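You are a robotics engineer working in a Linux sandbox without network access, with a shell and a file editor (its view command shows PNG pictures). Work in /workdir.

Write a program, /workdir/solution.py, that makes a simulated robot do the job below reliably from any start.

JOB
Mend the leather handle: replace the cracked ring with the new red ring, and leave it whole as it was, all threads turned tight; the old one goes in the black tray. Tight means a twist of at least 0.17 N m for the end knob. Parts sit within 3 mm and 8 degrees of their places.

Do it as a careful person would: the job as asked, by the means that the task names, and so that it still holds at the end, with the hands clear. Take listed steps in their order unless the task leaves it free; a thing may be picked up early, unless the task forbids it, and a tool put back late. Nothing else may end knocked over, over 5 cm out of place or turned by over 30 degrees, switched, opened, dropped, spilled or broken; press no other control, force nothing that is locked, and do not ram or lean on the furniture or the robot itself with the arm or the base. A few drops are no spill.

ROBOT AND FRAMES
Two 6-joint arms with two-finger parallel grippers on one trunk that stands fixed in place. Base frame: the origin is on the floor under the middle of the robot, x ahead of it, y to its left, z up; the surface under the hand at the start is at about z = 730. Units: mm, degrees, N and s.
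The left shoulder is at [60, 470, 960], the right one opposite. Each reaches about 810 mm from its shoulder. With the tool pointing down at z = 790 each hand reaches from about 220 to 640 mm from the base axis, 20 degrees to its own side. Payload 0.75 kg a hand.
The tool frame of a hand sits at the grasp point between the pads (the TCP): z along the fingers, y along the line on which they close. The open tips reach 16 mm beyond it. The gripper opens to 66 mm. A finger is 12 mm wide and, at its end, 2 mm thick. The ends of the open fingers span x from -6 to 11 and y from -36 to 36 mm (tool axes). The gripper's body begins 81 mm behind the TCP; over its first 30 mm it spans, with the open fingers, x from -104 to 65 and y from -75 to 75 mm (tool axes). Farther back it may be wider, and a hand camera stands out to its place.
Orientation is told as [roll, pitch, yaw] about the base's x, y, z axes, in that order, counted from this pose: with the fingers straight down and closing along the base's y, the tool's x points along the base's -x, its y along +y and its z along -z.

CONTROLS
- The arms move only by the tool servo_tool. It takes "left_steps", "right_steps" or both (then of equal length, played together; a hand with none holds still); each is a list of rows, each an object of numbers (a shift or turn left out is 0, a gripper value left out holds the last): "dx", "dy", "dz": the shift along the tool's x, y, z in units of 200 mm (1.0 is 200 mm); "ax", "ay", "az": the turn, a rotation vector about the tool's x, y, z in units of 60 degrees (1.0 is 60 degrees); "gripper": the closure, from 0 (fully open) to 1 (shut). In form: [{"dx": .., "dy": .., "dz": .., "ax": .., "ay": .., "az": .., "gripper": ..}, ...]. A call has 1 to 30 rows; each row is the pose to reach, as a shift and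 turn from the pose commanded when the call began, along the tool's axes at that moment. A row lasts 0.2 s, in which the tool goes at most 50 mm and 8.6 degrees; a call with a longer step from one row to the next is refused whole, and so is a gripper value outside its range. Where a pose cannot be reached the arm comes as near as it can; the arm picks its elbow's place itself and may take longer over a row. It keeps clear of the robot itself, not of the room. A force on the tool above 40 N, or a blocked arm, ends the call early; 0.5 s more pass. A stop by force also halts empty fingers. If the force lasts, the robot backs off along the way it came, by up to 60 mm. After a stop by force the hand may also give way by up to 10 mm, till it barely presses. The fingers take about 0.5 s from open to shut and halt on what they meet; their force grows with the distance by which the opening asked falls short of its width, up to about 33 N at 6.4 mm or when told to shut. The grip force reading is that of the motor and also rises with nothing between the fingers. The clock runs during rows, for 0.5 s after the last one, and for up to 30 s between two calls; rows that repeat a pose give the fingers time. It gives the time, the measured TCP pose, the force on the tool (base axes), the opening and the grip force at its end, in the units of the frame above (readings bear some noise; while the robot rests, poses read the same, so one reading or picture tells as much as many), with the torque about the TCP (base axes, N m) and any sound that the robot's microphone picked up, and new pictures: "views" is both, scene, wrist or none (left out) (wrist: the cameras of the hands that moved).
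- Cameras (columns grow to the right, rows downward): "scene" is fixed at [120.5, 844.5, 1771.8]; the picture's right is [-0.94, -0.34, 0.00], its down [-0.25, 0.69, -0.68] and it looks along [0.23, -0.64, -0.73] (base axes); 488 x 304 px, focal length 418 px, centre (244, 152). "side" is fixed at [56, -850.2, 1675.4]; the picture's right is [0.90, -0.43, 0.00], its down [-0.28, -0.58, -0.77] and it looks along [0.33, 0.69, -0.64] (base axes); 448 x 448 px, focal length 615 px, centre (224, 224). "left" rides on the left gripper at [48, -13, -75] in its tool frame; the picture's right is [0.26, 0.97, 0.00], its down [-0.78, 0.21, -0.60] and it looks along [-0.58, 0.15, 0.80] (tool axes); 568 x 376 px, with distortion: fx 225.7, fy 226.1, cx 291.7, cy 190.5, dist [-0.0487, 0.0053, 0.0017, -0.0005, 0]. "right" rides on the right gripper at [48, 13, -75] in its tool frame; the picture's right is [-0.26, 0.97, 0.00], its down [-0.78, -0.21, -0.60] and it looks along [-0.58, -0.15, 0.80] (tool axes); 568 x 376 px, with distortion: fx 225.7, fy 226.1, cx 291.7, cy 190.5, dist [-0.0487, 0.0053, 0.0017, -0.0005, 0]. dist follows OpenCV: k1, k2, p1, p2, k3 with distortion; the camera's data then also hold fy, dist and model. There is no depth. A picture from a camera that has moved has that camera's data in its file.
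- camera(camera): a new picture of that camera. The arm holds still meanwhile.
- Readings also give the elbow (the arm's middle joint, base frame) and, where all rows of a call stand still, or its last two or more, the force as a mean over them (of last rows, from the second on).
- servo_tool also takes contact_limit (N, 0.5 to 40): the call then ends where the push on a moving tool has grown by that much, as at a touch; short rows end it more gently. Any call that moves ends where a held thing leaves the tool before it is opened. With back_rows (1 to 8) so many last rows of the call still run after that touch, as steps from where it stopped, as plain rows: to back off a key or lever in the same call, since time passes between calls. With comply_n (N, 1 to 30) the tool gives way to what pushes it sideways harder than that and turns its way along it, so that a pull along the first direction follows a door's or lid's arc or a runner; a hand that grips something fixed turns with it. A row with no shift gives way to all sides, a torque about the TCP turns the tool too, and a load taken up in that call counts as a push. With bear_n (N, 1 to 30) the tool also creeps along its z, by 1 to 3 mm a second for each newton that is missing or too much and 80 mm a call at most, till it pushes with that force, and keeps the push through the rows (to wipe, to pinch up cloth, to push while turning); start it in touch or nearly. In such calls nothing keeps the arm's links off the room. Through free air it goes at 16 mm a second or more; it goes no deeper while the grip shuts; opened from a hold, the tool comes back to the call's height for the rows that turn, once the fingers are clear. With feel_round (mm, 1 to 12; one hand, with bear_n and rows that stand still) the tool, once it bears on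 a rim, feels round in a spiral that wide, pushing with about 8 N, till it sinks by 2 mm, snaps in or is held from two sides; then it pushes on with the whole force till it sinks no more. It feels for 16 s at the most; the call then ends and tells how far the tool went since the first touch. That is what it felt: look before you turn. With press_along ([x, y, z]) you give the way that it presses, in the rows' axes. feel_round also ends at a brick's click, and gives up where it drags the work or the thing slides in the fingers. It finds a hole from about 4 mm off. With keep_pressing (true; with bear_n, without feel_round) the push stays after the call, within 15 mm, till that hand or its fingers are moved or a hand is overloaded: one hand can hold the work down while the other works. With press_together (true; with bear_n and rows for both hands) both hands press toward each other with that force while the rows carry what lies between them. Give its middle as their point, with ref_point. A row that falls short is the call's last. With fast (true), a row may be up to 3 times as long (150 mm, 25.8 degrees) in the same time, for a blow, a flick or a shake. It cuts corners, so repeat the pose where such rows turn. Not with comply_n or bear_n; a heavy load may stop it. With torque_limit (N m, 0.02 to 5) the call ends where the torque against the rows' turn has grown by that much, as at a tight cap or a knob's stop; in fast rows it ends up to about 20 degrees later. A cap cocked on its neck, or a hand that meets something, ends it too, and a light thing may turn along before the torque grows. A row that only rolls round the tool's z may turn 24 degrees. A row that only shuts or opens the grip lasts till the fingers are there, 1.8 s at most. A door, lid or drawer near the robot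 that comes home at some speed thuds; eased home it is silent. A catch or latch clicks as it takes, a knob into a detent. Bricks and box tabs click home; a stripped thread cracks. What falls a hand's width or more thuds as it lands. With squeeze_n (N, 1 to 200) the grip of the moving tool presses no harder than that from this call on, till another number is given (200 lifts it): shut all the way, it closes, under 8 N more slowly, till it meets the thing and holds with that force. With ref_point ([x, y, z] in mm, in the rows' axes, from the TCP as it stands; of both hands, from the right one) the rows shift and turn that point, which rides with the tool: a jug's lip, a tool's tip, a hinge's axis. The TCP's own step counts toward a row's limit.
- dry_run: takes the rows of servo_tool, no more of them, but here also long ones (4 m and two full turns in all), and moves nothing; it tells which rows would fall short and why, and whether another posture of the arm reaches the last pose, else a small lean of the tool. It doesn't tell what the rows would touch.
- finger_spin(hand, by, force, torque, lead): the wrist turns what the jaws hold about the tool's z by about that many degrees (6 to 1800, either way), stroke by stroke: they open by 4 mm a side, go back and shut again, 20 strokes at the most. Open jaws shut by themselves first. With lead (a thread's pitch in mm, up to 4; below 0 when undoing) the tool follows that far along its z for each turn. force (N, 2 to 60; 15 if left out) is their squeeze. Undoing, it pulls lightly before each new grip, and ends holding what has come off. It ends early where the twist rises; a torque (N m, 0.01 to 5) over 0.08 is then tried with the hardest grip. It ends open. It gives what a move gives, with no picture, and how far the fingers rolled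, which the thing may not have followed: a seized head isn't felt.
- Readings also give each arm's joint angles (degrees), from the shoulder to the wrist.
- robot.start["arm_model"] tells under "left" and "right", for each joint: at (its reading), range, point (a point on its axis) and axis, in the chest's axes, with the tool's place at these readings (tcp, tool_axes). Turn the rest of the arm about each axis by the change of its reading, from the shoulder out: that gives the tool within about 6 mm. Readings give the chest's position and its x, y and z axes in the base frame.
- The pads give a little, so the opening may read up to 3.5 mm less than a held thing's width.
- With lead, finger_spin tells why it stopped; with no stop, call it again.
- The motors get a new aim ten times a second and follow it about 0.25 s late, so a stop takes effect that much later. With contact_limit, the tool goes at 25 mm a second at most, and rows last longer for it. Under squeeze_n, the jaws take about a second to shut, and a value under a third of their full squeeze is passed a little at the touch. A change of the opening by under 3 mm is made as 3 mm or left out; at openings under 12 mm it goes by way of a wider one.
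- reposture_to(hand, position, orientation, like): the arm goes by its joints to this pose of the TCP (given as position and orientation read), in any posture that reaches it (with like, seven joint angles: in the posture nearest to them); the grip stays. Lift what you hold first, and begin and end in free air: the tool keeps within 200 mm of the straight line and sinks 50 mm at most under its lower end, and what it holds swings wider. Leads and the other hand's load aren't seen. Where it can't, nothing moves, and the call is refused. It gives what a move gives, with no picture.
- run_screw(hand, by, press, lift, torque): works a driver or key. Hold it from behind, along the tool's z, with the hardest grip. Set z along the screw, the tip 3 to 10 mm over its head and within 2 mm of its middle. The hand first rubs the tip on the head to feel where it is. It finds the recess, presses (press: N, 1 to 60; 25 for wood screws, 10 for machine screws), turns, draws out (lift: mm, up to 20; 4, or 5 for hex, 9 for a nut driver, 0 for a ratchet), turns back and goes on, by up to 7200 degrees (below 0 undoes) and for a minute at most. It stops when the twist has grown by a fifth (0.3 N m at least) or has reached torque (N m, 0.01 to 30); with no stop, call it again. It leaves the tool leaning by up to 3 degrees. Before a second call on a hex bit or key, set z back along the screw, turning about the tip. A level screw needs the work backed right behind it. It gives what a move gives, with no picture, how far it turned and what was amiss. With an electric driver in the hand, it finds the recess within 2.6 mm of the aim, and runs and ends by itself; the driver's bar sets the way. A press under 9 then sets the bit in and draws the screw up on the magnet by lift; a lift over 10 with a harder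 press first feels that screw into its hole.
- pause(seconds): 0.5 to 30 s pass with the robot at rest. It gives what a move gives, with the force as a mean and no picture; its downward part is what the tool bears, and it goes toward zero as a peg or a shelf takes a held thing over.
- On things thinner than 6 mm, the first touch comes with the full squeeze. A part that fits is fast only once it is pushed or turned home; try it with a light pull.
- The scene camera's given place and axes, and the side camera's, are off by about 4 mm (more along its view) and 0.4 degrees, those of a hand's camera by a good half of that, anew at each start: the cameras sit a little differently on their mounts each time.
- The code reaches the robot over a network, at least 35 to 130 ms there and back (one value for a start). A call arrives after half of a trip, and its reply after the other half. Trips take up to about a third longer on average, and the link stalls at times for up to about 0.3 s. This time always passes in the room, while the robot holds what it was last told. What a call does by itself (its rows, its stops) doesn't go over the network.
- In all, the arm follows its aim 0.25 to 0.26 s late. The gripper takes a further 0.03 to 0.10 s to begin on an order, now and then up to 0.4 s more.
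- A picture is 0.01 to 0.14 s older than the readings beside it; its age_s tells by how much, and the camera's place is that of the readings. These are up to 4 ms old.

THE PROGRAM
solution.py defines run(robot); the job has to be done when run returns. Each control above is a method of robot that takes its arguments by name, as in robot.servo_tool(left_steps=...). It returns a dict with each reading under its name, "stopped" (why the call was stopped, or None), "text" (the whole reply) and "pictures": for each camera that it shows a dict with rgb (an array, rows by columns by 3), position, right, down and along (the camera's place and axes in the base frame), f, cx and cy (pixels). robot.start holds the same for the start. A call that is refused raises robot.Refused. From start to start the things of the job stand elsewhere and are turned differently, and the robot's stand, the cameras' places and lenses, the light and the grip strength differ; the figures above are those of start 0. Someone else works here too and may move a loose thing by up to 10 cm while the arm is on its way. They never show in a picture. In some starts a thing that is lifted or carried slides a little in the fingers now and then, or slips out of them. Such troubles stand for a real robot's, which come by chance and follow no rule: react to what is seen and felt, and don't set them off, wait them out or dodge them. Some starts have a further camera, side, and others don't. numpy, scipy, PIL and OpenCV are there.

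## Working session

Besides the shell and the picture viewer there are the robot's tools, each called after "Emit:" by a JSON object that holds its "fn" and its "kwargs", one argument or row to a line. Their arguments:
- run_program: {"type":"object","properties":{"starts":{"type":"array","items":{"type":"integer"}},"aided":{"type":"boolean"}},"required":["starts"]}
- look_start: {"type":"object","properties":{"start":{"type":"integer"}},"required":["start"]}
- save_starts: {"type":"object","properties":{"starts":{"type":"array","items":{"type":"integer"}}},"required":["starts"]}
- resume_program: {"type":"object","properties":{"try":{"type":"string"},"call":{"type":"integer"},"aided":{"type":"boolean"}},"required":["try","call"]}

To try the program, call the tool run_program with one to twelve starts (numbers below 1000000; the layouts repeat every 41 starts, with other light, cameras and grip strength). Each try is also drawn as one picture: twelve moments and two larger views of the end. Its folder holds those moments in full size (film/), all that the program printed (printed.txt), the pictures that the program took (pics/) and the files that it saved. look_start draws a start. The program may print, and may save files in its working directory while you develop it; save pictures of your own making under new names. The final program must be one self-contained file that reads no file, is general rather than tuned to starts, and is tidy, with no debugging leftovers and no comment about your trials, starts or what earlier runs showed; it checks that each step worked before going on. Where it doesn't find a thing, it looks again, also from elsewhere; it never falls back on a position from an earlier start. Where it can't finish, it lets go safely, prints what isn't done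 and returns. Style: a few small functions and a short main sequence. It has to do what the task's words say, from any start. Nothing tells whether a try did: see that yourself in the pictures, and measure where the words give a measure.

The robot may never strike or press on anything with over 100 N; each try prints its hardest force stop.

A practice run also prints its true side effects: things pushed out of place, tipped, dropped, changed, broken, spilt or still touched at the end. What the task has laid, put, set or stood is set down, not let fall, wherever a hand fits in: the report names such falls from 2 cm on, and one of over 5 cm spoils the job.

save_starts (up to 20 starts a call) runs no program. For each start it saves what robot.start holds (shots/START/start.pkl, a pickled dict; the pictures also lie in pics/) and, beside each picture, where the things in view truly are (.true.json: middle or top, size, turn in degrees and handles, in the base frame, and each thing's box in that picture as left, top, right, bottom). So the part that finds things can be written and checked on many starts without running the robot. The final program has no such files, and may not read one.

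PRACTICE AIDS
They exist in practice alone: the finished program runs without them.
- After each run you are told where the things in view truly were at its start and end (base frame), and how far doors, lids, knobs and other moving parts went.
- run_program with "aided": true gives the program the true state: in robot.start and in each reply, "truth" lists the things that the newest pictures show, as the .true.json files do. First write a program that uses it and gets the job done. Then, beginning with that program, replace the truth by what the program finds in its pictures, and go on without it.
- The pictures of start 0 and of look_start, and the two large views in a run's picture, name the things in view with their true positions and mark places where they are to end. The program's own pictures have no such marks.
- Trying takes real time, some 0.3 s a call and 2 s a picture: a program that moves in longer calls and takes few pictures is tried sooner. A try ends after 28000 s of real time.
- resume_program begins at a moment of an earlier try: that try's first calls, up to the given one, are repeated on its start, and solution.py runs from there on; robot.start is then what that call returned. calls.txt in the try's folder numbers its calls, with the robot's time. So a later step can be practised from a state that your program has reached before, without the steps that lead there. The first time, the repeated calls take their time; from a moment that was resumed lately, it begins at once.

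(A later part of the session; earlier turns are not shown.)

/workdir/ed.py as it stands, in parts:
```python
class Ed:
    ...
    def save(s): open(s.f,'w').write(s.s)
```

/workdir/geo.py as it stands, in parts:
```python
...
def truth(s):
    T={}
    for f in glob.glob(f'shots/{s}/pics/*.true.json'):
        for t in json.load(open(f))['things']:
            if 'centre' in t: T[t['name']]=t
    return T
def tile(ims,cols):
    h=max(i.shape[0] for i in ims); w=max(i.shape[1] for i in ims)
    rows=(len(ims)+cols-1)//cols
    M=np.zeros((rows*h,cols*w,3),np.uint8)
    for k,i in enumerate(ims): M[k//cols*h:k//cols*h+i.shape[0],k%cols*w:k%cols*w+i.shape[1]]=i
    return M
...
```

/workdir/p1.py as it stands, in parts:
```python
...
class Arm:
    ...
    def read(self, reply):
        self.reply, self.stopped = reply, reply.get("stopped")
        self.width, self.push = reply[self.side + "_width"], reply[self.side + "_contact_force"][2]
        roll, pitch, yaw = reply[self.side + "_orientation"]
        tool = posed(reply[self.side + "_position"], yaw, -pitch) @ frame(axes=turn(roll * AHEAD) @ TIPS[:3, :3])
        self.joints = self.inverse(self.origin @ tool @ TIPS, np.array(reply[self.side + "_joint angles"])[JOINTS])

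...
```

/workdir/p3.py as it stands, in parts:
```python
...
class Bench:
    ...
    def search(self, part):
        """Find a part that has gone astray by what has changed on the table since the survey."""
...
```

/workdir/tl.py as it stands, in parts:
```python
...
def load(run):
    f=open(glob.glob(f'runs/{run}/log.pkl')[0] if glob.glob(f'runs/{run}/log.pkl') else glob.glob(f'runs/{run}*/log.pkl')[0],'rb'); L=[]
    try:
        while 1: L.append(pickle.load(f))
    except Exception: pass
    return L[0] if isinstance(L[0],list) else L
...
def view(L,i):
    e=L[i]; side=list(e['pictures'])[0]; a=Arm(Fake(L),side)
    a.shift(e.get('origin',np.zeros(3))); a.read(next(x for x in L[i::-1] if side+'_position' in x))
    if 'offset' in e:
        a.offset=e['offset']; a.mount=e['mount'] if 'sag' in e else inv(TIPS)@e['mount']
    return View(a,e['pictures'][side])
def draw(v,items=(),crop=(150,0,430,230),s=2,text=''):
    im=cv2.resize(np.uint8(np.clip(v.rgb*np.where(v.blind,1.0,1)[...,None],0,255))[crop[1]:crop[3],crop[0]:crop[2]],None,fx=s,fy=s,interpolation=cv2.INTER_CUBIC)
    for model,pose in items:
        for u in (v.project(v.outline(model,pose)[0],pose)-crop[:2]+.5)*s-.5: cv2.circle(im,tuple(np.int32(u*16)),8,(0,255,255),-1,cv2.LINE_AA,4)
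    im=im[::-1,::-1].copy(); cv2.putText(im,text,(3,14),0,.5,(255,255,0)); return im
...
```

Emit:
{"fn": "run_program", "kwargs": {
  "starts": [0,5,10,21,4,7,53,2,3,30,35,16],
  "aided": true
}}

```text
start 0: the program ran to its end; ended at 1359 s after 679 calls; force stops 0; side effects: none; picture: runs/014_start0/film.png
truly, at the start (base frame, mm): handle vice middle [486.0, 67.0, 825.0], turned -98.0 degrees; brown ring middle [485.0, 67.0, 801.0], turned -98.0 degrees; cream ring middle [485.0, 67.0, 815.0], turned -98.0 degrees; red ring middle [439.0, 333.0, 741.0], turned -68.0 degrees; cream ring middle [485.0, 67.0, 843.0], turned -98.0 degrees; green ring middle [485.0, 67.0, 857.0], turned -98.0 degrees; cream ring middle [485.0, 67.0, 871.0], turned -98.0 degrees; brown ring middle [485.0, 67.0, 885.0], turned -98.0 degrees; ferrule middle [485.0, 67.0, 897.0], turned -98.0 degrees; strap lug middle [483.0, 57.0, 906.0], turned -98.0 degrees; end knob middle [485.0, 67.0, 921.0], turned -98.0 degrees; cracked ring middle [485.0, 67.0, 829.0], turned -98.0 degrees; black tray top [471.0, -238.0, 734.0], turned -87.0 degrees; black tray middle [471.0, -238.0, 737.0], turned -87.0 degrees; spares tray middle [439.0, 333.0, 737.0], turned -68.0 degrees
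truly, at the end (base frame, mm): handle vice middle [485.0, 67.0, 825.0], turned -98.0 degrees; brown ring middle [484.0, 68.0, 801.0], turned -98.0 degrees; cream ring middle [484.0, 68.0, 815.0], turned -98.0 degrees; red ring middle [484.0, 68.0, 829.0], turned -62.0 degrees; cream ring middle [484.0, 68.0, 843.0], turned 2.0 degrees; green ring middle [484.0, 68.0, 857.0], turned -98.0 degrees; cream ring middle [484.0, 68.0, 871.0], turned -39.0 degrees; brown ring middle [484.0, 68.0, 885.0], turned -54.0 degrees; ferrule middle [484.0, 68.0, 897.0], turned -83.0 degrees; strap lug middle [482.0, 58.0, 906.0], turned -98.0 degrees; end knob middle [484.0, 68.0, 921.0], turned -122.0 degrees; cracked ring middle [473.0, -225.0, 741.0], turned 5.0 degrees; black tray top [471.0, -238.0, 734.0], turned -87.0 degrees
take off the lug: the lug was not found
The handle is mended.

start 5: the program ran to its end; ended at 899 s after 394 calls; force stops 0; side effects: none; picture: runs/014_start5/film.png
truly, at the start (base frame, mm): handle vice middle [432.0, 18.0, 825.0], turned -87.0 degrees; brown ring middle [431.0, 18.0, 801.0], turned -87.0 degrees; cream ring middle [431.0, 18.0, 815.0], turned -87.0 degrees; red ring middle [373.0, 303.0, 741.0], turned -66.0 degrees; cream ring middle [431.0, 18.0, 843.0], turned -87.0 degrees; green ring middle [431.0, 18.0, 857.0], turned -87.0 degrees; cream ring middle [431.0, 18.0, 871.0], turned -87.0 degrees; brown ring middle [431.0, 18.0, 885.0], turned -87.0 degrees; ferrule middle [431.0, 18.0, 897.0], turned -87.0 degrees; strap lug middle [431.0, 8.0, 906.0], turned -87.0 degrees; end knob middle [431.0, 18.0, 921.0], turned -87.0 degrees; cracked ring middle [431.0, 18.0, 829.0], turned -87.0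 degrees; black tray top [437.0, -288.0, 734.0], turned -77.0 degrees; spares tray middle [373.0, 303.0, 737.0], turned -66.0 degrees; black tray middle [437.0, -288.0, 737.0], turned -77.0 degrees
truly, at the end (base frame, mm): handle vice middle [431.0, 18.0, 825.0], turned -87.0 degrees; brown ring middle [430.0, 18.0, 801.0], turned -87.0 degrees; cream ring middle [430.0, 18.0, 815.0], turned -87.0 degrees; red ring middle [373.0, 303.0, 741.0], turned -66.0 degrees; cream ring middle [430.0, 18.0, 843.0], turned -87.0 degrees; green ring middle [430.0, 18.0, 856.0], turned -87.0 degrees; cream ring middle [430.0, 18.0, 870.0], turned -87.0 degrees; brown ring middle [430.0, 18.0, 884.0], turned -87.0 degrees; ferrule middle [430.0, 18.0, 896.0], turned -87.0 degrees; strap lug middle [430.0, 8.0, 905.0], turned -87.0 degrees; end knob middle [195.0, 65.0, 741.0], turned -154.0 degrees; cracked ring middle [430.0, 18.0, 829.0], turned -87.0 degrees; black tray top [437.0, -288.0, 734.0], turned -77.0 degrees; black tray middle [437.0, -288.0, 737.0], turned -77.0 degrees
unscrew the knob: the knob was not found
unscrew the knob: the knob was not found
unscrew the knob: the knob was not found
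unscrew the knob: the knob was not found
unscrew the knob: the knob was not found
unscrew the knob: the knob was not found
unscrew the knob: the knob was not found
Not done: unscrew the knob; take off the lug; take off the ferrule; take off the brown ring; take off the upper cream ring; take off the green ring; take off the lower cream ring; take off the cracked ring; discard the cracked ring; put on the red ring; put on the lower cream ring; put on the green ring; put on the upper cream ring; put on the brown ring; put on the ferrule; put on the lug; screw on the knob; tighten the knob

start 10: the program ran to its end; ended at 1770 s after 916 calls; force stops 0; side effects: none; picture: runs/014_start10/film.png
truly, at the start (base frame, mm): handle vice middle [385.0, 9.0, 825.0], turned -87.0 degrees; brown ring middle [384.0, 9.0, 801.0], turned -87.0 degrees; cream ring middle [384.0, 9.0, 815.0], turned -87.0 degrees; red ring middle [354.0, 296.0, 741.0], turned -67.0 degrees; cream ring middle [384.0, 9.0, 843.0], turned -87.0 degrees; green ring middle [384.0, 9.0, 857.0], turned -87.0 degrees; cream ring middle [384.0, 9.0, 871.0], turned -87.0 degrees; brown ring middle [384.0, 9.0, 885.0], turned -87.0 degrees; ferrule middle [384.0, 9.0, 897.0], turned -87.0 degrees; strap lug middle [384.0, -2.0, 906.0], turned -87.0 degrees; end knob middle [384.0, 9.0, 921.0], turned -87.0 degrees; cracked ring middle [384.0, 9.0, 829.0], turned -87.0 degrees; black tray top [376.0, -293.0, 734.0], turned -85.0 degrees; black tray middle [376.0, -293.0, 737.0], turned -85.0 degrees; spares tray middle [354.0, 296.0, 737.0], turned -67.0 degrees
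truly, at the end (base frame, mm): handle vice middle [385.0, 9.0, 825.0], turned -87.0 degrees; brown ring middle [384.0, 9.0, 801.0], turned -87.0 degrees; cream ring middle [378.0, -292.0, 741.0], turned -58.0 degrees; red ring middle [384.0, 10.0, 815.0], turned -57.0 degrees; cream ring middle [384.0, 9.0, 829.0], turned -93.0 degrees; green ring middle [384.0, 9.0, 843.0], turned -93.0 degrees; cream ring middle [384.0, 9.0, 856.0], turned -88.0 degrees; brown ring middle [384.0, 9.0, 870.0], turned -40.0 degrees; ferrule middle [384.0, 9.0, 882.0], turned -91.0 degrees; strap lug middle [385.0, -1.0, 891.0], turned -89.0 degrees; end knob middle [384.0, 9.0, 921.0], turned -5.0 degrees; cracked ring middle [378.0, -292.0, 755.0], turned -58.0 degrees; black tray top [376.0, -293.0, 734.0], turned -85.0 degrees; black tray middle [376.0, -293.0, 737.0], turned -85.0 degrees; spares tray middle [354.0, 297.0, 737.0], turned -67.0 degrees
screw on the knob: a part slipped out of the fingers
tighten the knob: the lug does not point the way it did
tighten the knob: the lug does not point the way it did
tighten the knob: the lug does not point the way it did
tighten the knob: the lug does not point the way it did
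tighten the knob: the lug does not point the way it did
tighten the knob: the lug does not point the way it did
tighten the knob: the lug does not point the way it did
Not done: tighten the knob

start 21: the program ran to its end; ended at 1678 s after 849 calls; force stops 0; side effects: none; picture: runs/014_start21/film.png
truly, at the start (base frame, mm): handle vice middle [371.0, 8.0, 825.0], turned -94.0 degrees; brown ring middle [370.0, 8.0, 801.0], turned -94.0 degrees; cream ring middle [370.0, 8.0, 815.0], turned -94.0 degrees; red ring middle [349.0, 306.0, 741.0], turned -99.0 degrees; cream ring middle [370.0, 8.0, 843.0], turned -94.0 degrees; green ring middle [370.0, 8.0, 857.0], turned -94.0 degrees; cream ring middle [370.0, 8.0, 871.0], turned -94.0 degrees; brown ring middle [370.0, 8.0, 885.0], turned -94.0 degrees; ferrule middle [370.0, 8.0, 897.0], turned -94.0 degrees; strap lug middle [369.0, -2.0, 906.0], turned -94.0 degrees; end knob middle [370.0, 8.0, 921.0], turned -94.0 degrees; cracked ring middle [370.0, 8.0, 829.0], turned -94.0 degrees; black tray top [390.0, -289.0, 734.0], turned -90.0 degrees; black tray middle [390.0, -289.0, 737.0], turned -90.0 degrees; spares tray middle [349.0, 306.0, 737.0], turned -99.0 degrees; leaflet middle [669.0, -46.0, 863.0], turned -90.0 degrees
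truly, at the end (base frame, mm): handle vice middle [370.0, 9.0, 825.0], turned -94.0 degrees; brown ring middle [369.0, 9.0, 801.0], turned -94.0 degrees; cream ring middle [369.0, 9.0, 815.0], turned -94.0 degrees; red ring middle [369.0, 9.0, 829.0], turned -94.0 degrees; cream ring middle [368.0, 9.0, 843.0], turned 12.0 degrees; green ring middle [368.0, 9.0, 856.0], turned -60.0 degrees; cream ring middle [369.0, 9.0, 870.0], turned -82.0 degrees; brown ring middle [369.0, 9.0, 884.0], turned -131.0 degrees; ferrule middle [369.0, 9.0, 896.0], turned -130.0 degrees; strap lug middle [399.0, -6.0, 777.0], turned 176.0 degrees; end knob middle [369.0, 9.0, 924.0], turned -26.0 degrees; cracked ring middle [391.0, -276.0, 741.0], turned -67.0 degrees; black tray top [390.0, -289.0, 734.0], turned -90.0 degrees; spares tray middle [349.0, 306.0, 737.0], turned -99.0 degrees; black tray middle [390.0, -289.0, 737.0], turned -90.0 degrees
tighten the knob: the lug does not point the way it did
tighten the knob: the lug does not point the way it did
tighten the knob: the lug does not point the way it did
tighten the knob: the lug does not point the way it did
tighten the knob: the lug does not point the way it did
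tighten the knob: the lug does not point the way it did
tighten the knob: the lug does not point the way it did
Not done: tighten the knob

start 4: the program ran to its end; ended at 882 s after 377 calls; force stops 0; side effects: none; picture: runs/014_start4/film.png
truly, at the start (base frame, mm): handle vice middle [428.0, 228.0, 825.0], turned -84.0 degrees; brown ring middle [427.0, 228.0, 801.0], turned -84.0 degrees; cream ring middle [427.0, 228.0, 815.0], turned -84.0 degrees; red ring middle [365.0, 487.0, 741.0], turned -82.0 degrees; cream ring middle [427.0, 228.0, 843.0], turned -84.0 degrees; green ring middle [427.0, 228.0, 857.0], turned -84.0 degrees; cream ring middle [427.0, 228.0, 871.0], turned -84.0 degrees; brown ring middle [427.0, 228.0, 885.0], turned -84.0 degrees; ferrule middle [427.0, 228.0, 897.0], turned -84.0 degrees; strap lug middle [428.0, 218.0, 906.0], turned -84.0 degrees; end knob middle [427.0, 228.0, 921.0], turned -84.0 degrees; cracked ring middle [427.0, 228.0, 829.0], turned -84.0 degrees; black tray top [431.0, -85.0, 734.0], turned -91.0 degrees; black tray middle [431.0, -85.0, 737.0], turned -91.0 degrees; spares tray middle [365.0, 487.0, 737.0], turned -82.0 degrees
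truly, at the end (base frame, mm): handle vice middle [427.0, 228.0, 825.0], turned -84.0 degrees; brown ring middle [426.0, 228.0, 801.0], turned -84.0 degrees; cream ring middle [426.0, 228.0, 815.0], turned -84.0 degrees; red ring middle [426.0, 228.0, 829.0], turned -119.0 degrees; cream ring middle [426.0, 228.0, 843.0], turned -48.0 degrees; green ring middle [425.0, 228.0, 857.0], turned -87.0 degrees; cream ring middle [426.0, 228.0, 871.0], turned -25.0 degrees; brown ring middle [426.0, 227.0, 885.0], turned -157.0 degrees; ferrule middle [381.0, 377.0, 735.0], turned -37.0 degrees; strap lug middle [487.0, 449.0, 734.0], turned 61.0 degrees; end knob middle [424.0, 407.0, 741.0], turned -152.0 degrees; cracked ring middle [433.0, -78.0, 741.0], turned 43.0 degrees; black tray top [432.0, -85.0, 734.0], turned -91.0 degrees; spares tray middle [365.0, 487.0, 737.0], turned -82.0 degrees
put on the ferrule: the ferrule cannot be taken where it lies
put on the ferrule: the left arm cannot reach [388. -24. 952.]
put on the ferrule: the left arm cannot reach [388. -24. 952.]
put on the ferrule: the left arm cannot reach [388. -24. 952.]
put on the ferrule: the left arm cannot reach [388. -24. 952.]
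put on the ferrule: the left arm cannot reach [388. -24. 952.]
put on the ferrule: the left arm cannot reach [388. -24. 952.]
Not done: put on the ferrule; put on the lug; screw on the knob; tighten the knob

start 7: the program ran to its end; ended at 946 s after 449 calls; force stops 0; side effects: none; picture: runs/014_start7/film.png
truly, at the start (base frame, mm): handle vice middle [443.0, 122.0, 825.0], turned -85.0 degrees; brown ring middle [442.0, 122.0, 801.0], turned -85.0 degrees; cream ring middle [442.0, 122.0, 815.0], turned -85.0 degrees; red ring middle [370.0, 391.0, 741.0], turned -86.0 degrees; cream ring middle [442.0, 122.0, 843.0], turned -85.0 degrees; green ring middle [442.0, 122.0, 857.0], turned -85.0 degrees; cream ring middle [442.0, 122.0, 871.0], turned -85.0 degrees; brown ring middle [442.0, 122.0, 885.0], turned -85.0 degrees; ferrule middle [442.0, 122.0, 897.0], turned -85.0 degrees; strap lug middle [443.0, 112.0, 906.0], turned -85.0 degrees; end knob middle [442.0, 122.0, 921.0], turned -85.0 degrees; cracked ring middle [442.0, 122.0, 829.0], turned -85.0 degrees; black tray top [374.0, -199.0, 734.0], turned -90.0 degrees; spares tray middle [370.0, 391.0, 737.0], turned -86.0 degrees; black tray middle [374.0, -199.0, 737.0], turned -90.0 degrees; leaflet middle [717.0, 128.0, 863.0], turned -83.0 degrees
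truly, at the end (base frame, mm): handle vice middle [442.0, 122.0, 825.0], turned -86.0 degrees; brown ring middle [442.0, 122.0, 801.0], turned -86.0 degrees; cream ring middle [442.0, 122.0, 815.0], turned -87.0 degrees; red ring middle [441.0, 122.0, 829.0], turned -114.0 degrees; cream ring middle [441.0, 122.0, 843.0], turned -78.0 degrees; green ring middle [441.0, 122.0, 857.0], turned -81.0 degrees; cream ring middle [442.0, 122.0, 871.0], turned -84.0 degrees; brown ring middle [441.0, 122.0, 885.0], turned -84.0 degrees; ferrule middle [400.0, 272.0, 735.0], turned -42.0 degrees; strap lug middle [492.0, 357.0, 734.0], turned 52.0 degrees; end knob middle [445.0, 301.0, 741.0], turned -165.0 degrees; cracked ring middle [376.0, -202.0, 741.0], turned 103.0 degrees; black tray top [374.0, -199.0, 734.0], turned -90.0 degrees; spares tray middle [370.0, 391.0, 737.0], turned -86.0 degrees
put on the ferrule: the ferrule cannot be taken where it lies
put on the ferrule: the ferrule cannot be taken where it lies
put on the ferrule: the ferrule cannot be taken where it lies
put on the ferrule: the fingers missed the ferrule
put on the ferrule: the fingers missed the ferrule
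put on the ferrule: the ferrule cannot be taken where it lies
put on the ferrule: the fingers missed the ferrule
Not done: put on the ferrule; put on the lug; screw on the knob; tighten the knob

start 53: the program ran to its end; ended at 1289 s after 654 calls; force stops 0; side effects: none; picture: runs/014_start53/film.png
truly, at the start (base frame, mm): handle vice middle [491.0, 78.0, 825.0], turned -92.0 degrees; brown ring middle [490.0, 78.0, 801.0], turned -92.0 degrees; cream ring middle [490.0, 78.0, 815.0], turned -92.0 degrees; red ring middle [480.0, 333.0, 741.0], turned -82.0 degrees; cream ring middle [490.0, 78.0, 843.0], turned -92.0 degrees; green ring middle [490.0, 78.0, 857.0], turned -92.0 degrees; cream ring middle [490.0, 78.0, 871.0], turned -92.0 degrees; brown ring middle [490.0, 78.0, 885.0], turned -92.0 degrees; ferrule middle [490.0, 78.0, 897.0], turned -92.0 degrees; strap lug middle [489.0, 68.0, 906.0], turned -92.0 degrees; end knob middle [490.0, 78.0, 921.0], turned -92.0 degrees; cracked ring middle [490.0, 78.0, 829.0], turned -92.0 degrees; black tray top [476.0, -240.0, 734.0], turned -97.0 degrees; spares tray middle [480.0, 333.0, 737.0], turned -82.0 degrees; black tray middle [476.0, -240.0, 737.0], turned -97.0 degrees
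truly, at the end (base frame, mm): handle vice middle [487.0, 77.0, 825.0], turned -95.0 degrees; brown ring middle [486.0, 77.0, 801.0], turned -95.0 degrees; cream ring middle [486.0, 77.0, 815.0], turned -95.0 degrees; red ring middle [486.0, 78.0, 829.0], turned -79.0 degrees; cream ring middle [486.0, 78.0, 843.0], turned 4.0 degrees; green ring middle [486.0, 78.0, 857.0], turned -33.0 degrees; cream ring middle [486.0, 77.0, 871.0], turned 3.0 degrees; brown ring middle [486.0, 77.0, 885.0], turned -97.0 degrees; ferrule middle [486.0, 77.0, 897.0], turned -38.0 degrees; strap lug middle [486.0, 67.0, 906.0], turned -95.0 degrees; end knob middle [486.0, 77.0, 921.0], turned -91.0 degrees; cracked ring middle [483.0, -244.0, 741.0], turned -15.0 degrees; black tray top [476.0, -240.0, 734.0], turned -97.0 degrees
unscrew the knob: a part slipped out of the fingers
unscrew the knob: the knob has left the rod
take off the ferrule: the ferrule is not where it was set down
discard the cracked ring: the cracked ring cannot be taken where it lies
The handle is mended.

start 2: the program ran to its end; ended at 1128 s after 567 calls; force stops 0; side effects: none; picture: runs/014_start2/film.png
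truly, at the start (base frame, mm): handle vice middle [505.0, 116.0, 825.0], turned -101.0 degrees; brown ring middle [504.0, 116.0, 801.0], turned -101.0 degrees; cream ring middle [504.0, 116.0, 815.0], turned -101.0 degrees; red ring middle [469.0, 394.0, 741.0], turned -100.0 degrees; cream ring middle [504.0, 116.0, 843.0], turned -101.0 degrees; green ring middle [504.0, 116.0, 857.0], turned -101.0 degrees; cream ring middle [504.0, 116.0, 871.0], turned -101.0 degrees; brown ring middle [504.0, 116.0, 885.0], turned -101.0 degrees; ferrule middle [504.0, 116.0, 897.0], turned -101.0 degrees; strap lug middle [502.0, 106.0, 906.0], turned -101.0 degrees; end knob middle [504.0, 116.0, 921.0], turned -101.0 degrees; cracked ring middle [504.0, 116.0, 829.0], turned -101.0 degrees; black tray top [468.0, -189.0, 734.0], turned -90.0 degrees; black tray middle [468.0, -189.0, 737.0], turned -90.0 degrees; spares tray middle [469.0, 394.0, 737.0], turned -100.0 degrees
truly, at the end (base frame, mm): handle vice middle [504.0, 116.0, 825.0], turned -102.0 degrees; brown ring middle [503.0, 116.0, 801.0], turned -102.0 degrees; cream ring middle [503.0, 116.0, 815.0], turned -102.0 degrees; red ring middle [504.0, 116.0, 829.0], turned -100.0 degrees; cream ring middle [503.0, 117.0, 843.0], turned -18.0 degrees; green ring middle [503.0, 117.0, 857.0], turned -77.0 degrees; cream ring middle [503.0, 117.0, 871.0], turned -101.0 degrees; brown ring middle [503.0, 117.0, 885.0], turned -173.0 degrees; ferrule middle [503.0, 117.0, 897.0], turned -101.0 degrees; strap lug middle [501.0, 106.0, 906.0], turned -105.0 degrees; end knob middle [503.0, 116.0, 921.0], turned -108.0 degrees; cracked ring middle [472.0, -190.0, 741.0], turned -116.0 degrees; black tray top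 [468.0, -189.0, 734.0], turned -90.0 degrees
The handle is mended.

start 3: the program ran to its end; ended at 993 s after 456 calls; force stops 0; side effects: none; picture: runs/014_start3/film.png
truly, at the start (base frame, mm): handle vice middle [400.0, 218.0, 825.0], turned -108.0 degrees; brown ring middle [399.0, 218.0, 801.0], turned -108.0 degrees; cream ring middle [399.0, 218.0, 815.0], turned -108.0 degrees; red ring middle [309.0, 498.0, 741.0], turned -92.0 degrees; cream ring middle [399.0, 218.0, 843.0], turned -108.0 degrees; green ring middle [399.0, 218.0, 857.0], turned -108.0 degrees; cream ring middle [399.0, 218.0, 871.0], turned -108.0 degrees; brown ring middle [399.0, 218.0, 885.0], turned -108.0 degrees; ferrule middle [399.0, 218.0, 897.0], turned -108.0 degrees; strap lug middle [396.0, 208.0, 906.0], turned -108.0 degrees; end knob middle [399.0, 218.0, 921.0], turned -108.0 degrees; cracked ring middle [399.0, 218.0, 829.0], turned -108.0 degrees; black tray top [372.0, -81.0, 734.0], turned -92.0 degrees; spares tray middle [309.0, 498.0, 737.0], turned -92.0 degrees
truly, at the end (base frame, mm): handle vice middle [399.0, 218.0, 825.0], turned -108.0 degrees; brown ring middle [398.0, 219.0, 801.0], turned -108.0 degrees; cream ring middle [398.0, 219.0, 815.0], turned -108.0 degrees; red ring middle [398.0, 219.0, 829.0], turned -137.0 degrees; cream ring middle [399.0, 218.0, 843.0], turned -98.0 degrees; green ring middle [398.0, 218.0, 857.0], turned -108.0 degrees; cream ring middle [398.0, 219.0, 871.0], turned -128.0 degrees; brown ring middle [398.0, 218.0, 885.0], turned 72.0 degrees; ferrule middle [398.0, 219.0, 897.0], turned -48.0 degrees; strap lug middle [395.0, 209.0, 906.0], turned -109.0 degrees; end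 knob middle [398.0, 218.0, 921.0], turned 133.0 degrees; cracked ring middle [373.0, -79.0, 741.0], turned -26.0 degrees; black tray top [372.0, -81.0, 734.0], turned -92.0 degrees; spares tray middle [309.0, 501.0, 737.0], turned -92.0 degrees
The handle is mended.

start 30: the program ran to its end; ended at 999 s after 441 calls; force stops 0; side effects: none; picture: runs/014_start30/film.png
truly, at the start (base frame, mm): handle vice middle [406.0, 168.0, 825.0], turned -86.0 degrees; brown ring middle [405.0, 168.0, 801.0], turned -86.0 degrees; cream ring middle [405.0, 168.0, 815.0], turned -86.0 degrees; red ring middle [297.0, 455.0, 741.0], turned -94.0 degrees; cream ring middle [405.0, 168.0, 843.0], turned -86.0 degrees; green ring middle [405.0, 168.0, 857.0], turned -86.0 degrees; cream ring middle [405.0, 168.0, 871.0], turned -86.0 degrees; brown ring middle [405.0, 168.0, 885.0], turned -86.0 degrees; ferrule middle [405.0, 168.0, 897.0], turned -86.0 degrees; strap lug middle [406.0, 158.0, 906.0], turned -86.0 degrees; end knob middle [405.0, 168.0, 921.0], turned -86.0 degrees; cracked ring middle [405.0, 168.0, 829.0], turned -86.0 degrees; black tray top [395.0, -148.0, 734.0], turned -87.0 degrees; black tray middle [395.0, -148.0, 737.0], turned -87.0 degrees
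truly, at the end (base frame, mm): handle vice middle [404.0, 168.0, 825.0], turned -87.0 degrees; brown ring middle [403.0, 168.0, 801.0], turned -87.0 degrees; cream ring middle [403.0, 168.0, 815.0], turned -87.0 degrees; red ring middle [402.0, 168.0, 829.0], turned -133.0 degrees; cream ring middle [402.0, 168.0, 843.0], turned -89.0 degrees; green ring middle [402.0, 168.0, 857.0], turned -89.0 degrees; cream ring middle [402.0, 168.0, 871.0], turned -170.0 degrees; brown ring middle [402.0, 168.0, 885.0], turned 73.0 degrees; ferrule middle [402.0, 168.0, 897.0], turned -88.0 degrees; strap lug middle [403.0, 158.0, 906.0], turned -86.0 degrees; end knob middle [403.0, 168.0, 921.0], turned 162.0 degrees; cracked ring middle [401.0, -144.0, 741.0], turned -135.0 degrees; black tray top [395.0, -148.0, 734.0], turned -87.0 degrees; spares tray middle [297.0, 455.0, 737.0], turned -94.0 degrees
The handle is mended.

start 35: the program ran to its end; ended at 930 s after 417 calls; force stops 0; side effects: none; picture: runs/014_start35/film.png
truly, at the start (base frame, mm): handle vice middle [387.0, 221.0, 825.0], turned -108.0 degrees; brown ring middle [386.0, 221.0, 801.0], turned -108.0 degrees; cream ring middle [386.0, 221.0, 815.0], turned -108.0 degrees; red ring middle [378.0, 506.0, 741.0], turned -75.0 degrees; cream ring middle [386.0, 221.0, 843.0], turned -108.0 degrees; green ring middle [386.0, 221.0, 857.0], turned -108.0 degrees; cream ring middle [386.0, 221.0, 871.0], turned -108.0 degrees; brown ring middle [386.0, 221.0, 885.0], turned -108.0 degrees; ferrule middle [386.0, 221.0, 897.0], turned -108.0 degrees; strap lug middle [383.0, 211.0, 906.0], turned -108.0 degrees; end knob middle [386.0, 221.0, 921.0], turned -108.0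 degrees; cracked ring middle [386.0, 221.0, 829.0], turned -108.0 degrees; black tray top [383.0, -79.0, 734.0], turned -86.0 degrees; black tray middle [383.0, -79.0, 737.0], turned -86.0 degrees; leaflet middle [660.0, 99.0, 863.0], turned -86.0 degrees
truly, at the end (base frame, mm): handle vice middle [387.0, 221.0, 825.0], turned -108.0 degrees; brown ring middle [386.0, 221.0, 801.0], turned -108.0 degrees; cream ring middle [386.0, 221.0, 815.0], turned -108.0 degrees; red ring middle [386.0, 222.0, 829.0], turned -118.0 degrees; cream ring middle [386.0, 221.0, 843.0], turned -70.0 degrees; green ring middle [386.0, 221.0, 857.0], turned -109.0 degrees; cream ring middle [386.0, 221.0, 871.0], turned -128.0 degrees; brown ring middle [386.0, 222.0, 885.0], turned 58.0 degrees; ferrule middle [392.0, 360.0, 735.0], turned 0.0 degrees; strap lug middle [339.0, 414.0, 734.0], turned -32.0 degrees; end knob middle [391.0, 419.0, 741.0], turned 172.0 degrees; cracked ring middle [384.0, -77.0, 741.0], turned -28.0 degrees; black tray top [383.0, -79.0, 734.0], turned -86.0 degrees; spares tray middle [387.0, 508.0, 737.0], turned -79.0 degrees
put on the brown ring: the brown ring sticks above its place
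put on the ferrule: the fingers missed the ferrule
put on the ferrule: the fingers missed the ferrule
put on the ferrule: the fingers missed the ferrule
put on the ferrule: the fingers missed the ferrule
put on the ferrule: the fingers missed the ferrule
put on the ferrule: the fingers missed the ferrule
put on the ferrule: the fingers missed the ferrule
Not done: put on the ferrule; put on the lug; screw on the knob; tighten the knob

start 16: the program ran to its end; ended at 614 s after 299 calls; force stops 0; side effects: hr cracked is still touched; picture: runs/014_start16/film.png
truly, at the start (base frame, mm): handle vice middle [491.0, 126.0, 825.0], turned -95.0 degrees; brown ring middle [490.0, 126.0, 801.0], turned -95.0 degrees; cream ring middle [490.0, 126.0, 815.0], turned -95.0 degrees; red ring middle [484.0, 396.0, 741.0], turned -109.0 degrees; cream ring middle [490.0, 126.0, 843.0], turned -95.0 degrees; green ring middle [490.0, 126.0, 857.0], turned -95.0 degrees; cream ring middle [490.0, 126.0, 871.0], turned -95.0 degrees; brown ring middle [490.0, 126.0, 885.0], turned -95.0 degrees; ferrule middle [490.0, 126.0, 897.0], turned -95.0 degrees; strap lug middle [489.0, 115.0, 906.0], turned -95.0 degrees; end knob middle [490.0, 126.0, 921.0], turned -95.0 degrees; cracked ring middle [490.0, 126.0, 829.0], turned -95.0 degrees; black tray top [476.0, -191.0, 734.0], turned -99.0 degrees; black tray middle [476.0, -191.0, 737.0], turned -99.0 degrees; spares tray middle [484.0, 396.0, 737.0], turned -109.0 degrees
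truly, at the end (base frame, mm): handle vice middle [490.0, 126.0, 825.0], turned -95.0 degrees; brown ring middle [489.0, 126.0, 801.0], turned -95.0 degrees; cream ring middle [489.0, 126.0, 815.0], turned -95.0 degrees; red ring middle [484.0, 398.0, 741.0], turned -108.0 degrees; cream ring middle [426.0, 229.0, 737.0], turned -117.0 degrees; green ring middle [397.0, 334.0, 737.0], turned -48.0 degrees; cream ring middle [502.0, 245.0, 737.0], turned -54.0 degrees; brown ring middle [563.0, 288.0, 747.0], turned -76.0 degrees; ferrule middle [560.0, 285.0, 735.0], turned -77.0 degrees; strap lug middle [444.0, 284.0, 734.0], turned 156.0 degrees; end knob middle [504.0, 304.0, 741.0], turned -57.0 degrees; cracked ring middle [453.0, -268.0, 804.0], turned -29.0 degrees; black tray top [476.0, -191.0, 734.0], turned -99.0 degrees; black tray middle [476.0, -191.0, 737.0], turned -99.0 degrees
take off the lug: a part slipped out of the fingers
take off the ferrule: the ferrule is not where it was set down
"solution.py", line 700, in sight_bin
    score, pose = sight_tray(view, place)
                  ~~~~~~~~~~^^^^^^^^^^^^^
  File "solution.py", line 496, in sight_tray
    score, pose = view.track([TRAY], pose, pose, np.array([12, 12, 5, 0.001, 0.001, 6]), span)
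                  ~~~~~~~~~~^^^^^^^^^^^^^^^^^^^^^^^^^^^^^^^^^^^^^^^^^^^^^^^^^^^^^^^^^^^^^^^^^^
  File "solution.py", line 428, in track
    pixels = [self.project(mark, self.match(model, pose, span)[1]) for mark, model in zip(marks, models)]
                                 ~~~~~~~~~~^^^^^^^^^^^^^^^^^^^
  File "solution.py", line 376, in match
    points, normals = self.outline(model, pose)
                      ~~~~~~~~~~~~^^^^^^^^^^^^^
  File "solution.py", line 368, in outline
    spots = shape[a[side]] * (1 - share) + shape[b[side]] * share
                  ~^^^^^^
IndexError: index 1 is out of bounds for axis 0 with size 1
```

```bash
cd /workdir; for s in 4 7 35 16 53; do echo == $s; grep -E "ferrule" runs/014_start$s/notes.txt | head -16 | cut -c1-170 | sed 's/ferrule//; s/  */ /g'; done
```

```text
== 4
[120] STEP take_off [''] 265.7
[124] clasp 26.4 [-0.2 0.8 -2.6]
[128] down [ 4.5 -1.6 -0.1] 4.4
[131] shows 0.56 [-0.01, -0.01] [378.7 371.8 729.6] 0
[338] STEP put_on [''] 789.1
[340] shows 0.7 [0.12, 0.23] [378.2 372.6 731.4] 0
[343] shows 0.74 [0.11, 0.33] [377.9 372.8 730.7] 0
[343] TROUBLE the cannot be taken where it lies
[343] STEP put_on [''] 797.7
[347] clasp 11.8 [ 0.7 0.7 -2.5]
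[350] clasp 11.8 [-1.9 -0.6 -1. ]
[357] leads [(1.06, [362.0, 480.0]), (1.02, [362.0, 484.0]), (0.5, [430.0, -88.0]), (0.27, [370.0, 376.0]), (0.15, [368.0, 362.0]), (0.11, [442.0, 204.0])]
[360] shows 0.32 [-0.02, -0.05] [394. 460.2 748.3] 89
[364] shows 0.7 [0.25, 0.02] [425.8 -83.4 736. ] 0
[367] shows 0.65 [0.14, 0.24] [378.6 372.7 729.5] 0
[373] leads [(0.41, [392.0, -20.0]), (0.38, [456.0, -22.0]), (0.32, [418.0, -20.0]), (0.26, [436.0, 224.0]), (0.15, [460.0, -408.0]), (0.15, [460.0, -136.0])]
== 7
[117] STEP take_off [''] 258.6
[121] clasp 25.8 [-0.9 0.2 -2.5]
[125] down [ 3.1 -1.4 -1.4] -0.2
[128] shows 0.48 [-0.01, -0.03] [394.1 271. 727.7] 0
[317] STEP put_on [''] 720.8
[319] shows 0.59 [0.09, 0.17] [394.1 271.2 728. ] 0
[322] shows 0.7 [0.17, 0.34] [393.1 271.2 729.7] 0
[322] TROUBLE the cannot be taken where it lies
[322] STEP put_on [''] 729.5
[327] clasp 12.2 [ 0.9 -0.2 -1.9]
[331] clasp 12.2 [-0.2 -0.1 -2.2]
[337] leads [(1.12, [362.0, 392.0]), (0.98, [364.0, 390.0]), (0.38, [386.0, 276.0]), (0.16, [386.0, 266.0]), (0.08, [682.0, 154.0]), (0.08, [670.0, 26.0])]
[340] shows 0.24 [0.04, 0.04] [383.5 366.5 748.3] 89
[342] shows 0.58 [0.04, 0.04] [395.1 271.9 725.3] 0
[344] shows 0.54 [0.09, 0.13] [395.7 272. 724.3] 0
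[349] shows 0.68 [0.16, 0.35] [393.6 271.4 728.8] 0
== 35
[121] STEP take_off [''] 259.3
[126] clasp 25.3 [ 0.3 0.2 -2.7]
[131] down [ 4.8 -1.3 0.3] 4.7
[134] shows 0.65 [0.02, -0.04] [394.5 360.3 729.9] 1
[336] STEP put_on [''] 816.8
[339] shows 0.74 [0.19, 0.33] [393.8 362.1 729.8] 1
[344] leads [(1.24, [380.0, 522.0]), (1.14, [370.0, 502.0]), (0.32, [380.0, 358.0]), (0.23, [464.0, 80.0]), (0.17, [412.0, 158.0]), (0.12, [382.0, 364.0])]
[347] shows 0.39 [0.04, 0.05] [382.3 549.1 738.1] 89
[351] shows 0.78 [0.05, 0.07] [361.6 543.2 747.4] 90
[354] shows 0.69 [0.13, 0.19] [356.6 542.8 748.1] 90
[358] shows 0.7 [0.13, 0.19] [357.3 542.7 749.3] 90
[359] clasp 11.7 [-3.9 -1.2 1.4]
[359] TROUBLE the fingers missed the 
[360] STEP put_on [''] 863.5
[362] shows 0.69 [0.06, 0.09] [365.3 544.7 749.2] 90
[365] shows 0.72 [0.12, 0.17] [365.4 545.4 749.3] 90
== 16
[183] STEP take_off [''] 353.7
[186] clasp 26.4 [-1.9 -0.8 -3.4]
[190] down [ 3. -5. 0.5] 2.2
[193] shows 0.63 [0.18, 0.22] [563.3 298.1 729.3] 0
[193] TROUBLE the is not where it was set down
[193] STEP take_off [''] 376.0
[196] clasp 12.2 [ 0.2 -0.9 -1.2]
[200] clasp 12.2 [ 0.2 0.2 -1.7]
[208] leads [(0.19, [560.0, 300.0]), (0.15, [440.0, -220.0]), (0.12, [474.0, 474.0]), (0.11, [500.0, 466.0]), (0.11, [510.0, 112.0]), (0.09, [466.0, 352.0])]
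[211] shows 0.65 [0.18, 0.2] [563.7 298.4 728.2] 0
[215] shows 0.7 [-0.11, -0.15] [ 432.4 -209.4 727.3] 89
[219] shows 0.45 [0.04, 0.05] [479. 477.1 735.8] 90
== 53
[213] STEP take_off [''] 389.1
[217] clasp 26.5 [-2.9 1.6 -1.6]
[222] down [ 3.4 -4.6 2.3] 3.4
[225] shows 0.74 [0.17, 0.24] [408.5 258.1 732.2] 0
[225] TROUBLE the is not where it was set down
[225] STEP take_off [''] 413.9
[230] clasp 12.4 [-3. -0.9 -1.8]
[233] clasp 12.4 [-2.1 -0.6 -1.8]
[239] leads [(0.44, [400.0, 252.0]), (0.2, [400.0, 252.0]), (0.09, [202.0, 324.0]), (0.08, [200.0, 578.0]), (0.08, [298.0, 18.0]), (0.08, [456.0, 376.0])]
[242] shows 0.63 [-0.07, -0.13] [407.7 255.4 731.6] 0
[437] STEP put_on [''] 897.4
[439] shows 0.64 [-0.08, -0.15] [407.9 255.5 731.4] 0
[442] shows 0.78 [-0.02, -0.09] [408.6 255.7 731.6] 0
[443] clasp 25.9 [-2.9 0.9 -1.7]
[446] inspect [-2.9 -0. -1.7] [-2.8 -0.7 -1.5] [-1.5 0.6 2.7] 0.37
[451] thread [-0.7 -1.2 -7.6] 0.9
```

```bash
cd /workdir && cat > t6.py <<'EOF'
from tl import *
ims=[]
for s,idx in ((4,[131,340,343]),(7,[319,322]),(35,[339,347,351,358]),(16,[193,215,219])):
    L=load(f'014_start{s}')
    for i in idx: ims.append(draw(view(L,i),(),(170,40,410,240),1.4,f'{s} {i}'))
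save('v/a.png',tile(ims,4))
EOF
rm -f v/a.png; python3 t6.py
```

```text
(no output)
```

View /workdir/v/a.png

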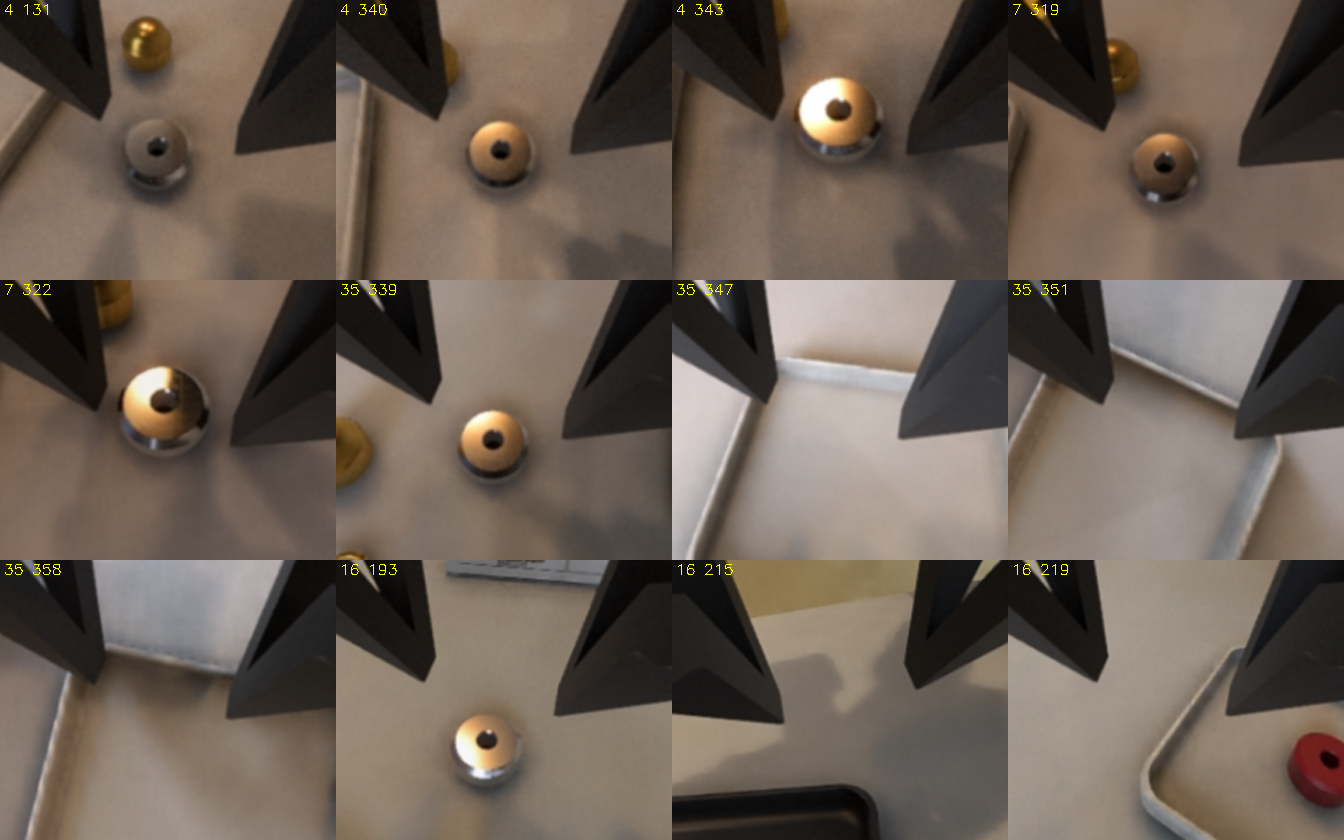

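```bash
cd /workdir && f(){ grep -E "$2" runs/014_start$1/notes.txt | sed 's/  */ /g' | cut -c1-${3:-150}; }; echo == 5; f 5 "offsets|survey" 200; f 5 "wind|pull|clasp|leads|shows|TROUBLE" | sed -n '38,66p'; echo == 10; f 10 "sight right|offsets|cracked|rod" 200| head -12; echo == 21; f 21 "lug" | head -24
```

```text
== 5
[0] STEP survey [] 0.0
[21] offsets [ 0. 0.1 0.3 -2.2 -1.6 -0.4] 1.4 [[0.4, -0.4, -0.3], [-1.1, -1.2, 0.8], [-0.1, 0.1, 0.6], [0.9, 2.2, 2.2], [-0.3, 0.2, -0.2], [0.4, -0.6, -0.9]]
[37] offsets [-0. -1.3 0.1 -1.9 -0.9 -1.4] 1.9 [[3.7, 1.9, -6.4], [-2.0, -4.1, -0.1], [5.6, 8.6, -0.6]]
[37] survey [439.9 28.1 730. ] -86.26643950249672 [(array([374., 308., 734.]), 0), (array([380.5, 299.1, 707.2]), 114), (array([ 440.2, -288.7, 726.6]), 103)] 25 50
[145] pull 0.5 -9.4
[149] clasp knob 21.4 [-3.3 -1.3 -4.8]
[150] wind 99 1883 0.01 -0.06 [-1.6, 3.4, 0.5] 
[151] pull -0.0 -6.7
[158] clasp knob 22.0 [-3.6 -0.9 -4.1]
[159] wind 100 1983 0.03 -0.07 [-1.7, 3.3, 0.7] 
[160] pull 0.8 -10.2
[164] clasp knob 22.0 [-2.8 -0.9 -4.4]
[165] wind 99 2082 -0.0 -0.09 [-3.4, 5.0, 0.4] 
[166] pull 0.9 -10.4
[171] clasp knob 21.2 [-2.3 -0.7 -2.9]
[172] wind 99 2181 -0.02 -0.03 [-1.9, 3.0, -1.2] 
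[173] pull 3.0 -1.6
[177] clasp knob 21.2 [-3.3 -1.1 -3.8]
[178] wind 100 2280 -0.04 -0.05 [-1.8, 2.8, -0.6] 
[179] pull 3.7 -2.1
[180] pull 2.6 -2.7
[186] clasp knob 12.2 [-2.5 0.3 -4.4]
[192] leads knob [(0.09, [492.0, 24.0]), (0.08, [452.0, 40.0]), (0.06, [306.0, 338.0]), (0.06, [452.0, 94.0]), (0.06, [440.0, 284.0]), (0.06, [456.0, 
[195] knob shows 0.3 [0.01, 0.03] [323.4 346.6 751.8] 89
[199] knob shows 0.36 [-0.21, -0.02] [426.2 89.9 734.4] 90
[206] leads knob [(0.15, [448.0, 16.0]), (0.1, [444.0, -48.0]), (0.08, [416.0, -226.0]), (0.07, [480.0, -268.0]), (0.07, [452.0, -218.0]), (0.07, [390
[208] knob shows 0.29 [-0.11, 0.09] [483.3 -26.5 744.5] 89
[211] knob shows 0.23 [-0.02, -0.07] [ 389. -238.9 748.6] 89
[214] knob shows 0.29 [0.0, -0.09] [ 464.2 -251.4 738.8] 90
[214] TROUBLE the knob was not found
[220] clasp knob 12.1 [-3.2 0.6 -3.1]
[226] leads knob [(0.09, [452.0, -8.0]), (0.08, [450.0, 38.0]), (0.08, [492.0, 24.0]), (0.07, [470.0, 90.0]), (0.06, [192.0, 774.0]), (0.06, [424.0, 3
[230] knob shows 0.15 [-0.18, 0.01] [481.4 61.6 739.2] 89
== 10
[21] offsets [ 0. 0.2 -0.1 -0.7 0.5 -4.2] 1.7 [[0.1, 0.4, 0.1], [-1.0, -1.0, 1.2], [-0.3, 0.1, 0.5], [0.9, 0.6, 0.3], [0.2, 0.4, 0.2], [-0.3, 0.3, -0.4]]
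[33] sight right 0.47 [ -0.9 21.3 -12.6] [ 0.2 -0.9 6.9]
[35] sight right 0.55 [ -4.9 -12.1 2.2] [ 2.5 -0.6 5.2]
[37] sight right 0.45 [ 9.4 12.5 -0.2] [-2.1 1.4 6. ]
[37] offsets [-0. -1.3 0.1 -0.9 1.6 2.7] 1.8 [[1.7, 4.6, -7.1], [-2.4, -4.4, -0.1], [7.2, 9.5, -1.0]]
[234] STEP take_off ['cracked ring'] 472.5
[239] rod 0.54 0.08 [ 2.3 -9.6 -0. ]
[243] clasp cracked ring 24.1 [-5.7 -4.1 -6.7]
[252] down cracked ring [3.1 1.3 2. ] -0.7
[256] cracked ring shows 0.79 [0.22, 0.03] [ 376.2 -287.5 755.6] 1
[256] STEP discard ['cracked ring'] 477.7
[271] rod 0.82 0.42 [-1.3 -0.1 -0. ]
== 21
[23] lug yaw 0.79 -0.8 [-0.3 0.8 1.5]
[163] STEP take_off ['lug'] 311.5
[166] lug yaw 0.74 -1.2 [-0.6 0.9 0. ]
[170] clasp lug 22.6 [-1. 0. -2.]
[174] down lug [ 3.6 -4.5 0.9] 4.0
[177] lug shows 0.85 [0.33, 1.01] [422.9 202.4 730.3] 1
[371] STEP put_on ['lug'] 790.6
[374] lug shows 0.86 [0.34, 1.0] [422.6 202.3 730.3] 0
[376] lug shows 0.8 [0.28, 0.87] [423. 202.9 729.9] 0
[377] clasp lug 22.7 [-2.6 0.5 -1.9]
[380] inspect lug [-2.6 -0. -1.9] [-3.7 -0.9 1.6] [-2.4 3.6 2.3] 0.63
[386] thread lug [-1.1 -0.5 2.8] 1.9
[387] felt lug [ 2.8 -11.9 -17.3] 1.8 ['the left tool went since the first touch: [2.3, -9.6, -19.8]', 'stopped in row 2 (left hand): it sank and bear
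[389] seat lug -7.9 1.6
[503] lug yaw 0.62 -130.1 [-1.9 1. 2.6]
[505] lug yaw 0.63 -130.6 [-1.6 0.7 2. ]
[509] clasp lug 21.3 [-1.2 0.5 -2.3]
[513] lug yaw 0.64 -129.4 [-1.4 0.8 1.8]
[515] lug yaw 0.65 -130.6 [-1.7 1.1 2.5]
[519] clasp lug 21.4 [-1.4 0.5 -3. ]
[523] lug yaw 0.61 -129.4 [-1.4 0.4 1.8]
[525] lug yaw 0.61 -130.9 [-1.8 1.2 2.9]
[530] clasp lug 21.4 [-1.6 0.8 -2.5]
[534] lug yaw 0.63 -129.6 [-1.7 1. 2.9]
```

```bash
cd /workdir && cat > t6.py <<'EOF'
from tl import *
import re
rows=[]
for s in range(40):
    T=truth(s)
    if 'leaflet' in T: l=T['leaflet']; v=T['cracked ring']['centre']; rows.append((int(v[0]),int(v[1]),int(l['centre'][0]-v[0]),int(l['centre'][1]-v[1]),int(l['yaw'])))
print(sorted(rows),l['size'])
print({n for s in range(40) for n in truth(s)})
for run in sorted(glob.glob('runs/014*')):
    t=open(run+'/notes.txt').read(); u=0; out=[]
    for l in t.split('\n'):
        w=l.split()
        if len(w)>3 and w[1]=='wind': u=w[3]
        if len(w)>2 and w[1]=='pull': out.append(f'{w[2]}/{float(w[3]):.0f}'+(f'@{u}' if float(w[2])>1.3 else ''))
    wd=[float(x) for x in re.findall(r'clasp knob (\S+)',t) if float(x)>15]
    print(run[9:],re.search(r'\] (\d+ \d+)\n',t[t.index('] survey'):]).group(1),np.percentile(wd,[0,50,100]),*out[:16])
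EOF
python3 t6.py
```

```text
[(359, 105, 319, -5, -92), (364, 120, 292, -41, -87), (370, 8, 299, -54, -90), (383, 122, 267, -113, -89), (386, 221, 274, -122, -86), (390, 161, 285, 47, -96), (397, 120, 258, -109, -93), (412, 165, 237, 13, -92), (442, 122, 275, 6, -83), (447, 112, 271, 67, -89)] [420.0, 193.0, 265.0]
{'cream ring', 'cracked ring', 'brown ring', 'handle vice', 'red ring', 'spares tray', 'leaflet', 'ferrule', 'end knob', 'black tray', 'strap lug', 'green ring'}
start0 25 50 [21.2 21.7 22. ] 0.2/-9 0.6/-9 0.2/-6 0.4/-8 1.0/-10 7.7/-4@2189 9.1/-2@2189 0.8/-5
start10 14 70 [21.3 21.4 21.9] 0.2/-9 0.3/-7 0.4/-10 0.4/-12 9.1/-1@2231 8.4/-2@2231 1.4/-14@1440
start16 14 70 [21.3 21.6 22. ] 1.2/-12 0.5/-8 0.7/-13 0.9/-11 3.5/-3@2234 3.9/-2@2234
start2 20 62 [21.1 21.6 22. ] 0.3/-10 0.3/-8 0.3/-10 0.6/-13 4.8/-2@2220 3.6/-2@2220 0.6/-9
start21 14 70 [21.3 21.6 21.9] 0.1/-10 0.7/-10 0.3/-10 0.4/-12 9.4/-2@2229 7.4/-0@2229 0.9/-14
start3 0 110 [21.3 21.6 22. ] 1.0/-16 1.1/-16 4.5/-2@2198 4.9/-2@2198 0.7/-10
start30 0 110 [21.2 21.3 21.8] 0.5/-12 1.3/-12 5.3/-2@2204 5.7/-2@2204 0.6/-12
start35 0 110 [21.2 21.4 21.8] 1.3/-14 0.3/-11 6.4/-3@2199 5.9/-1@2199
start4 0 110 [21.1 21.3 21.8] 0.5/-13 0.6/-16 6.6/-2@2200 5.8/-2@2200
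start5 25 50 [21.2 21.4 22. ] -0.1/-7 0.5/-9 -0.0/-7 0.8/-10 0.9/-10 3.0/-2@2181 3.7/-2@2280 2.6/-3@2280
start53 25 50 [21.3 21.6 21.9] 0.6/-13 0.2/-10 0.1/-9 0.4/-11 0.3/-9 4.9/-2@2190 9.0/-1@2190 -0.0/-5
start7 0 110 [21.4 21.4 21.4] 0.3/-13 1.0/-16 8.6/-1@2204 5.2/-2@2204
```

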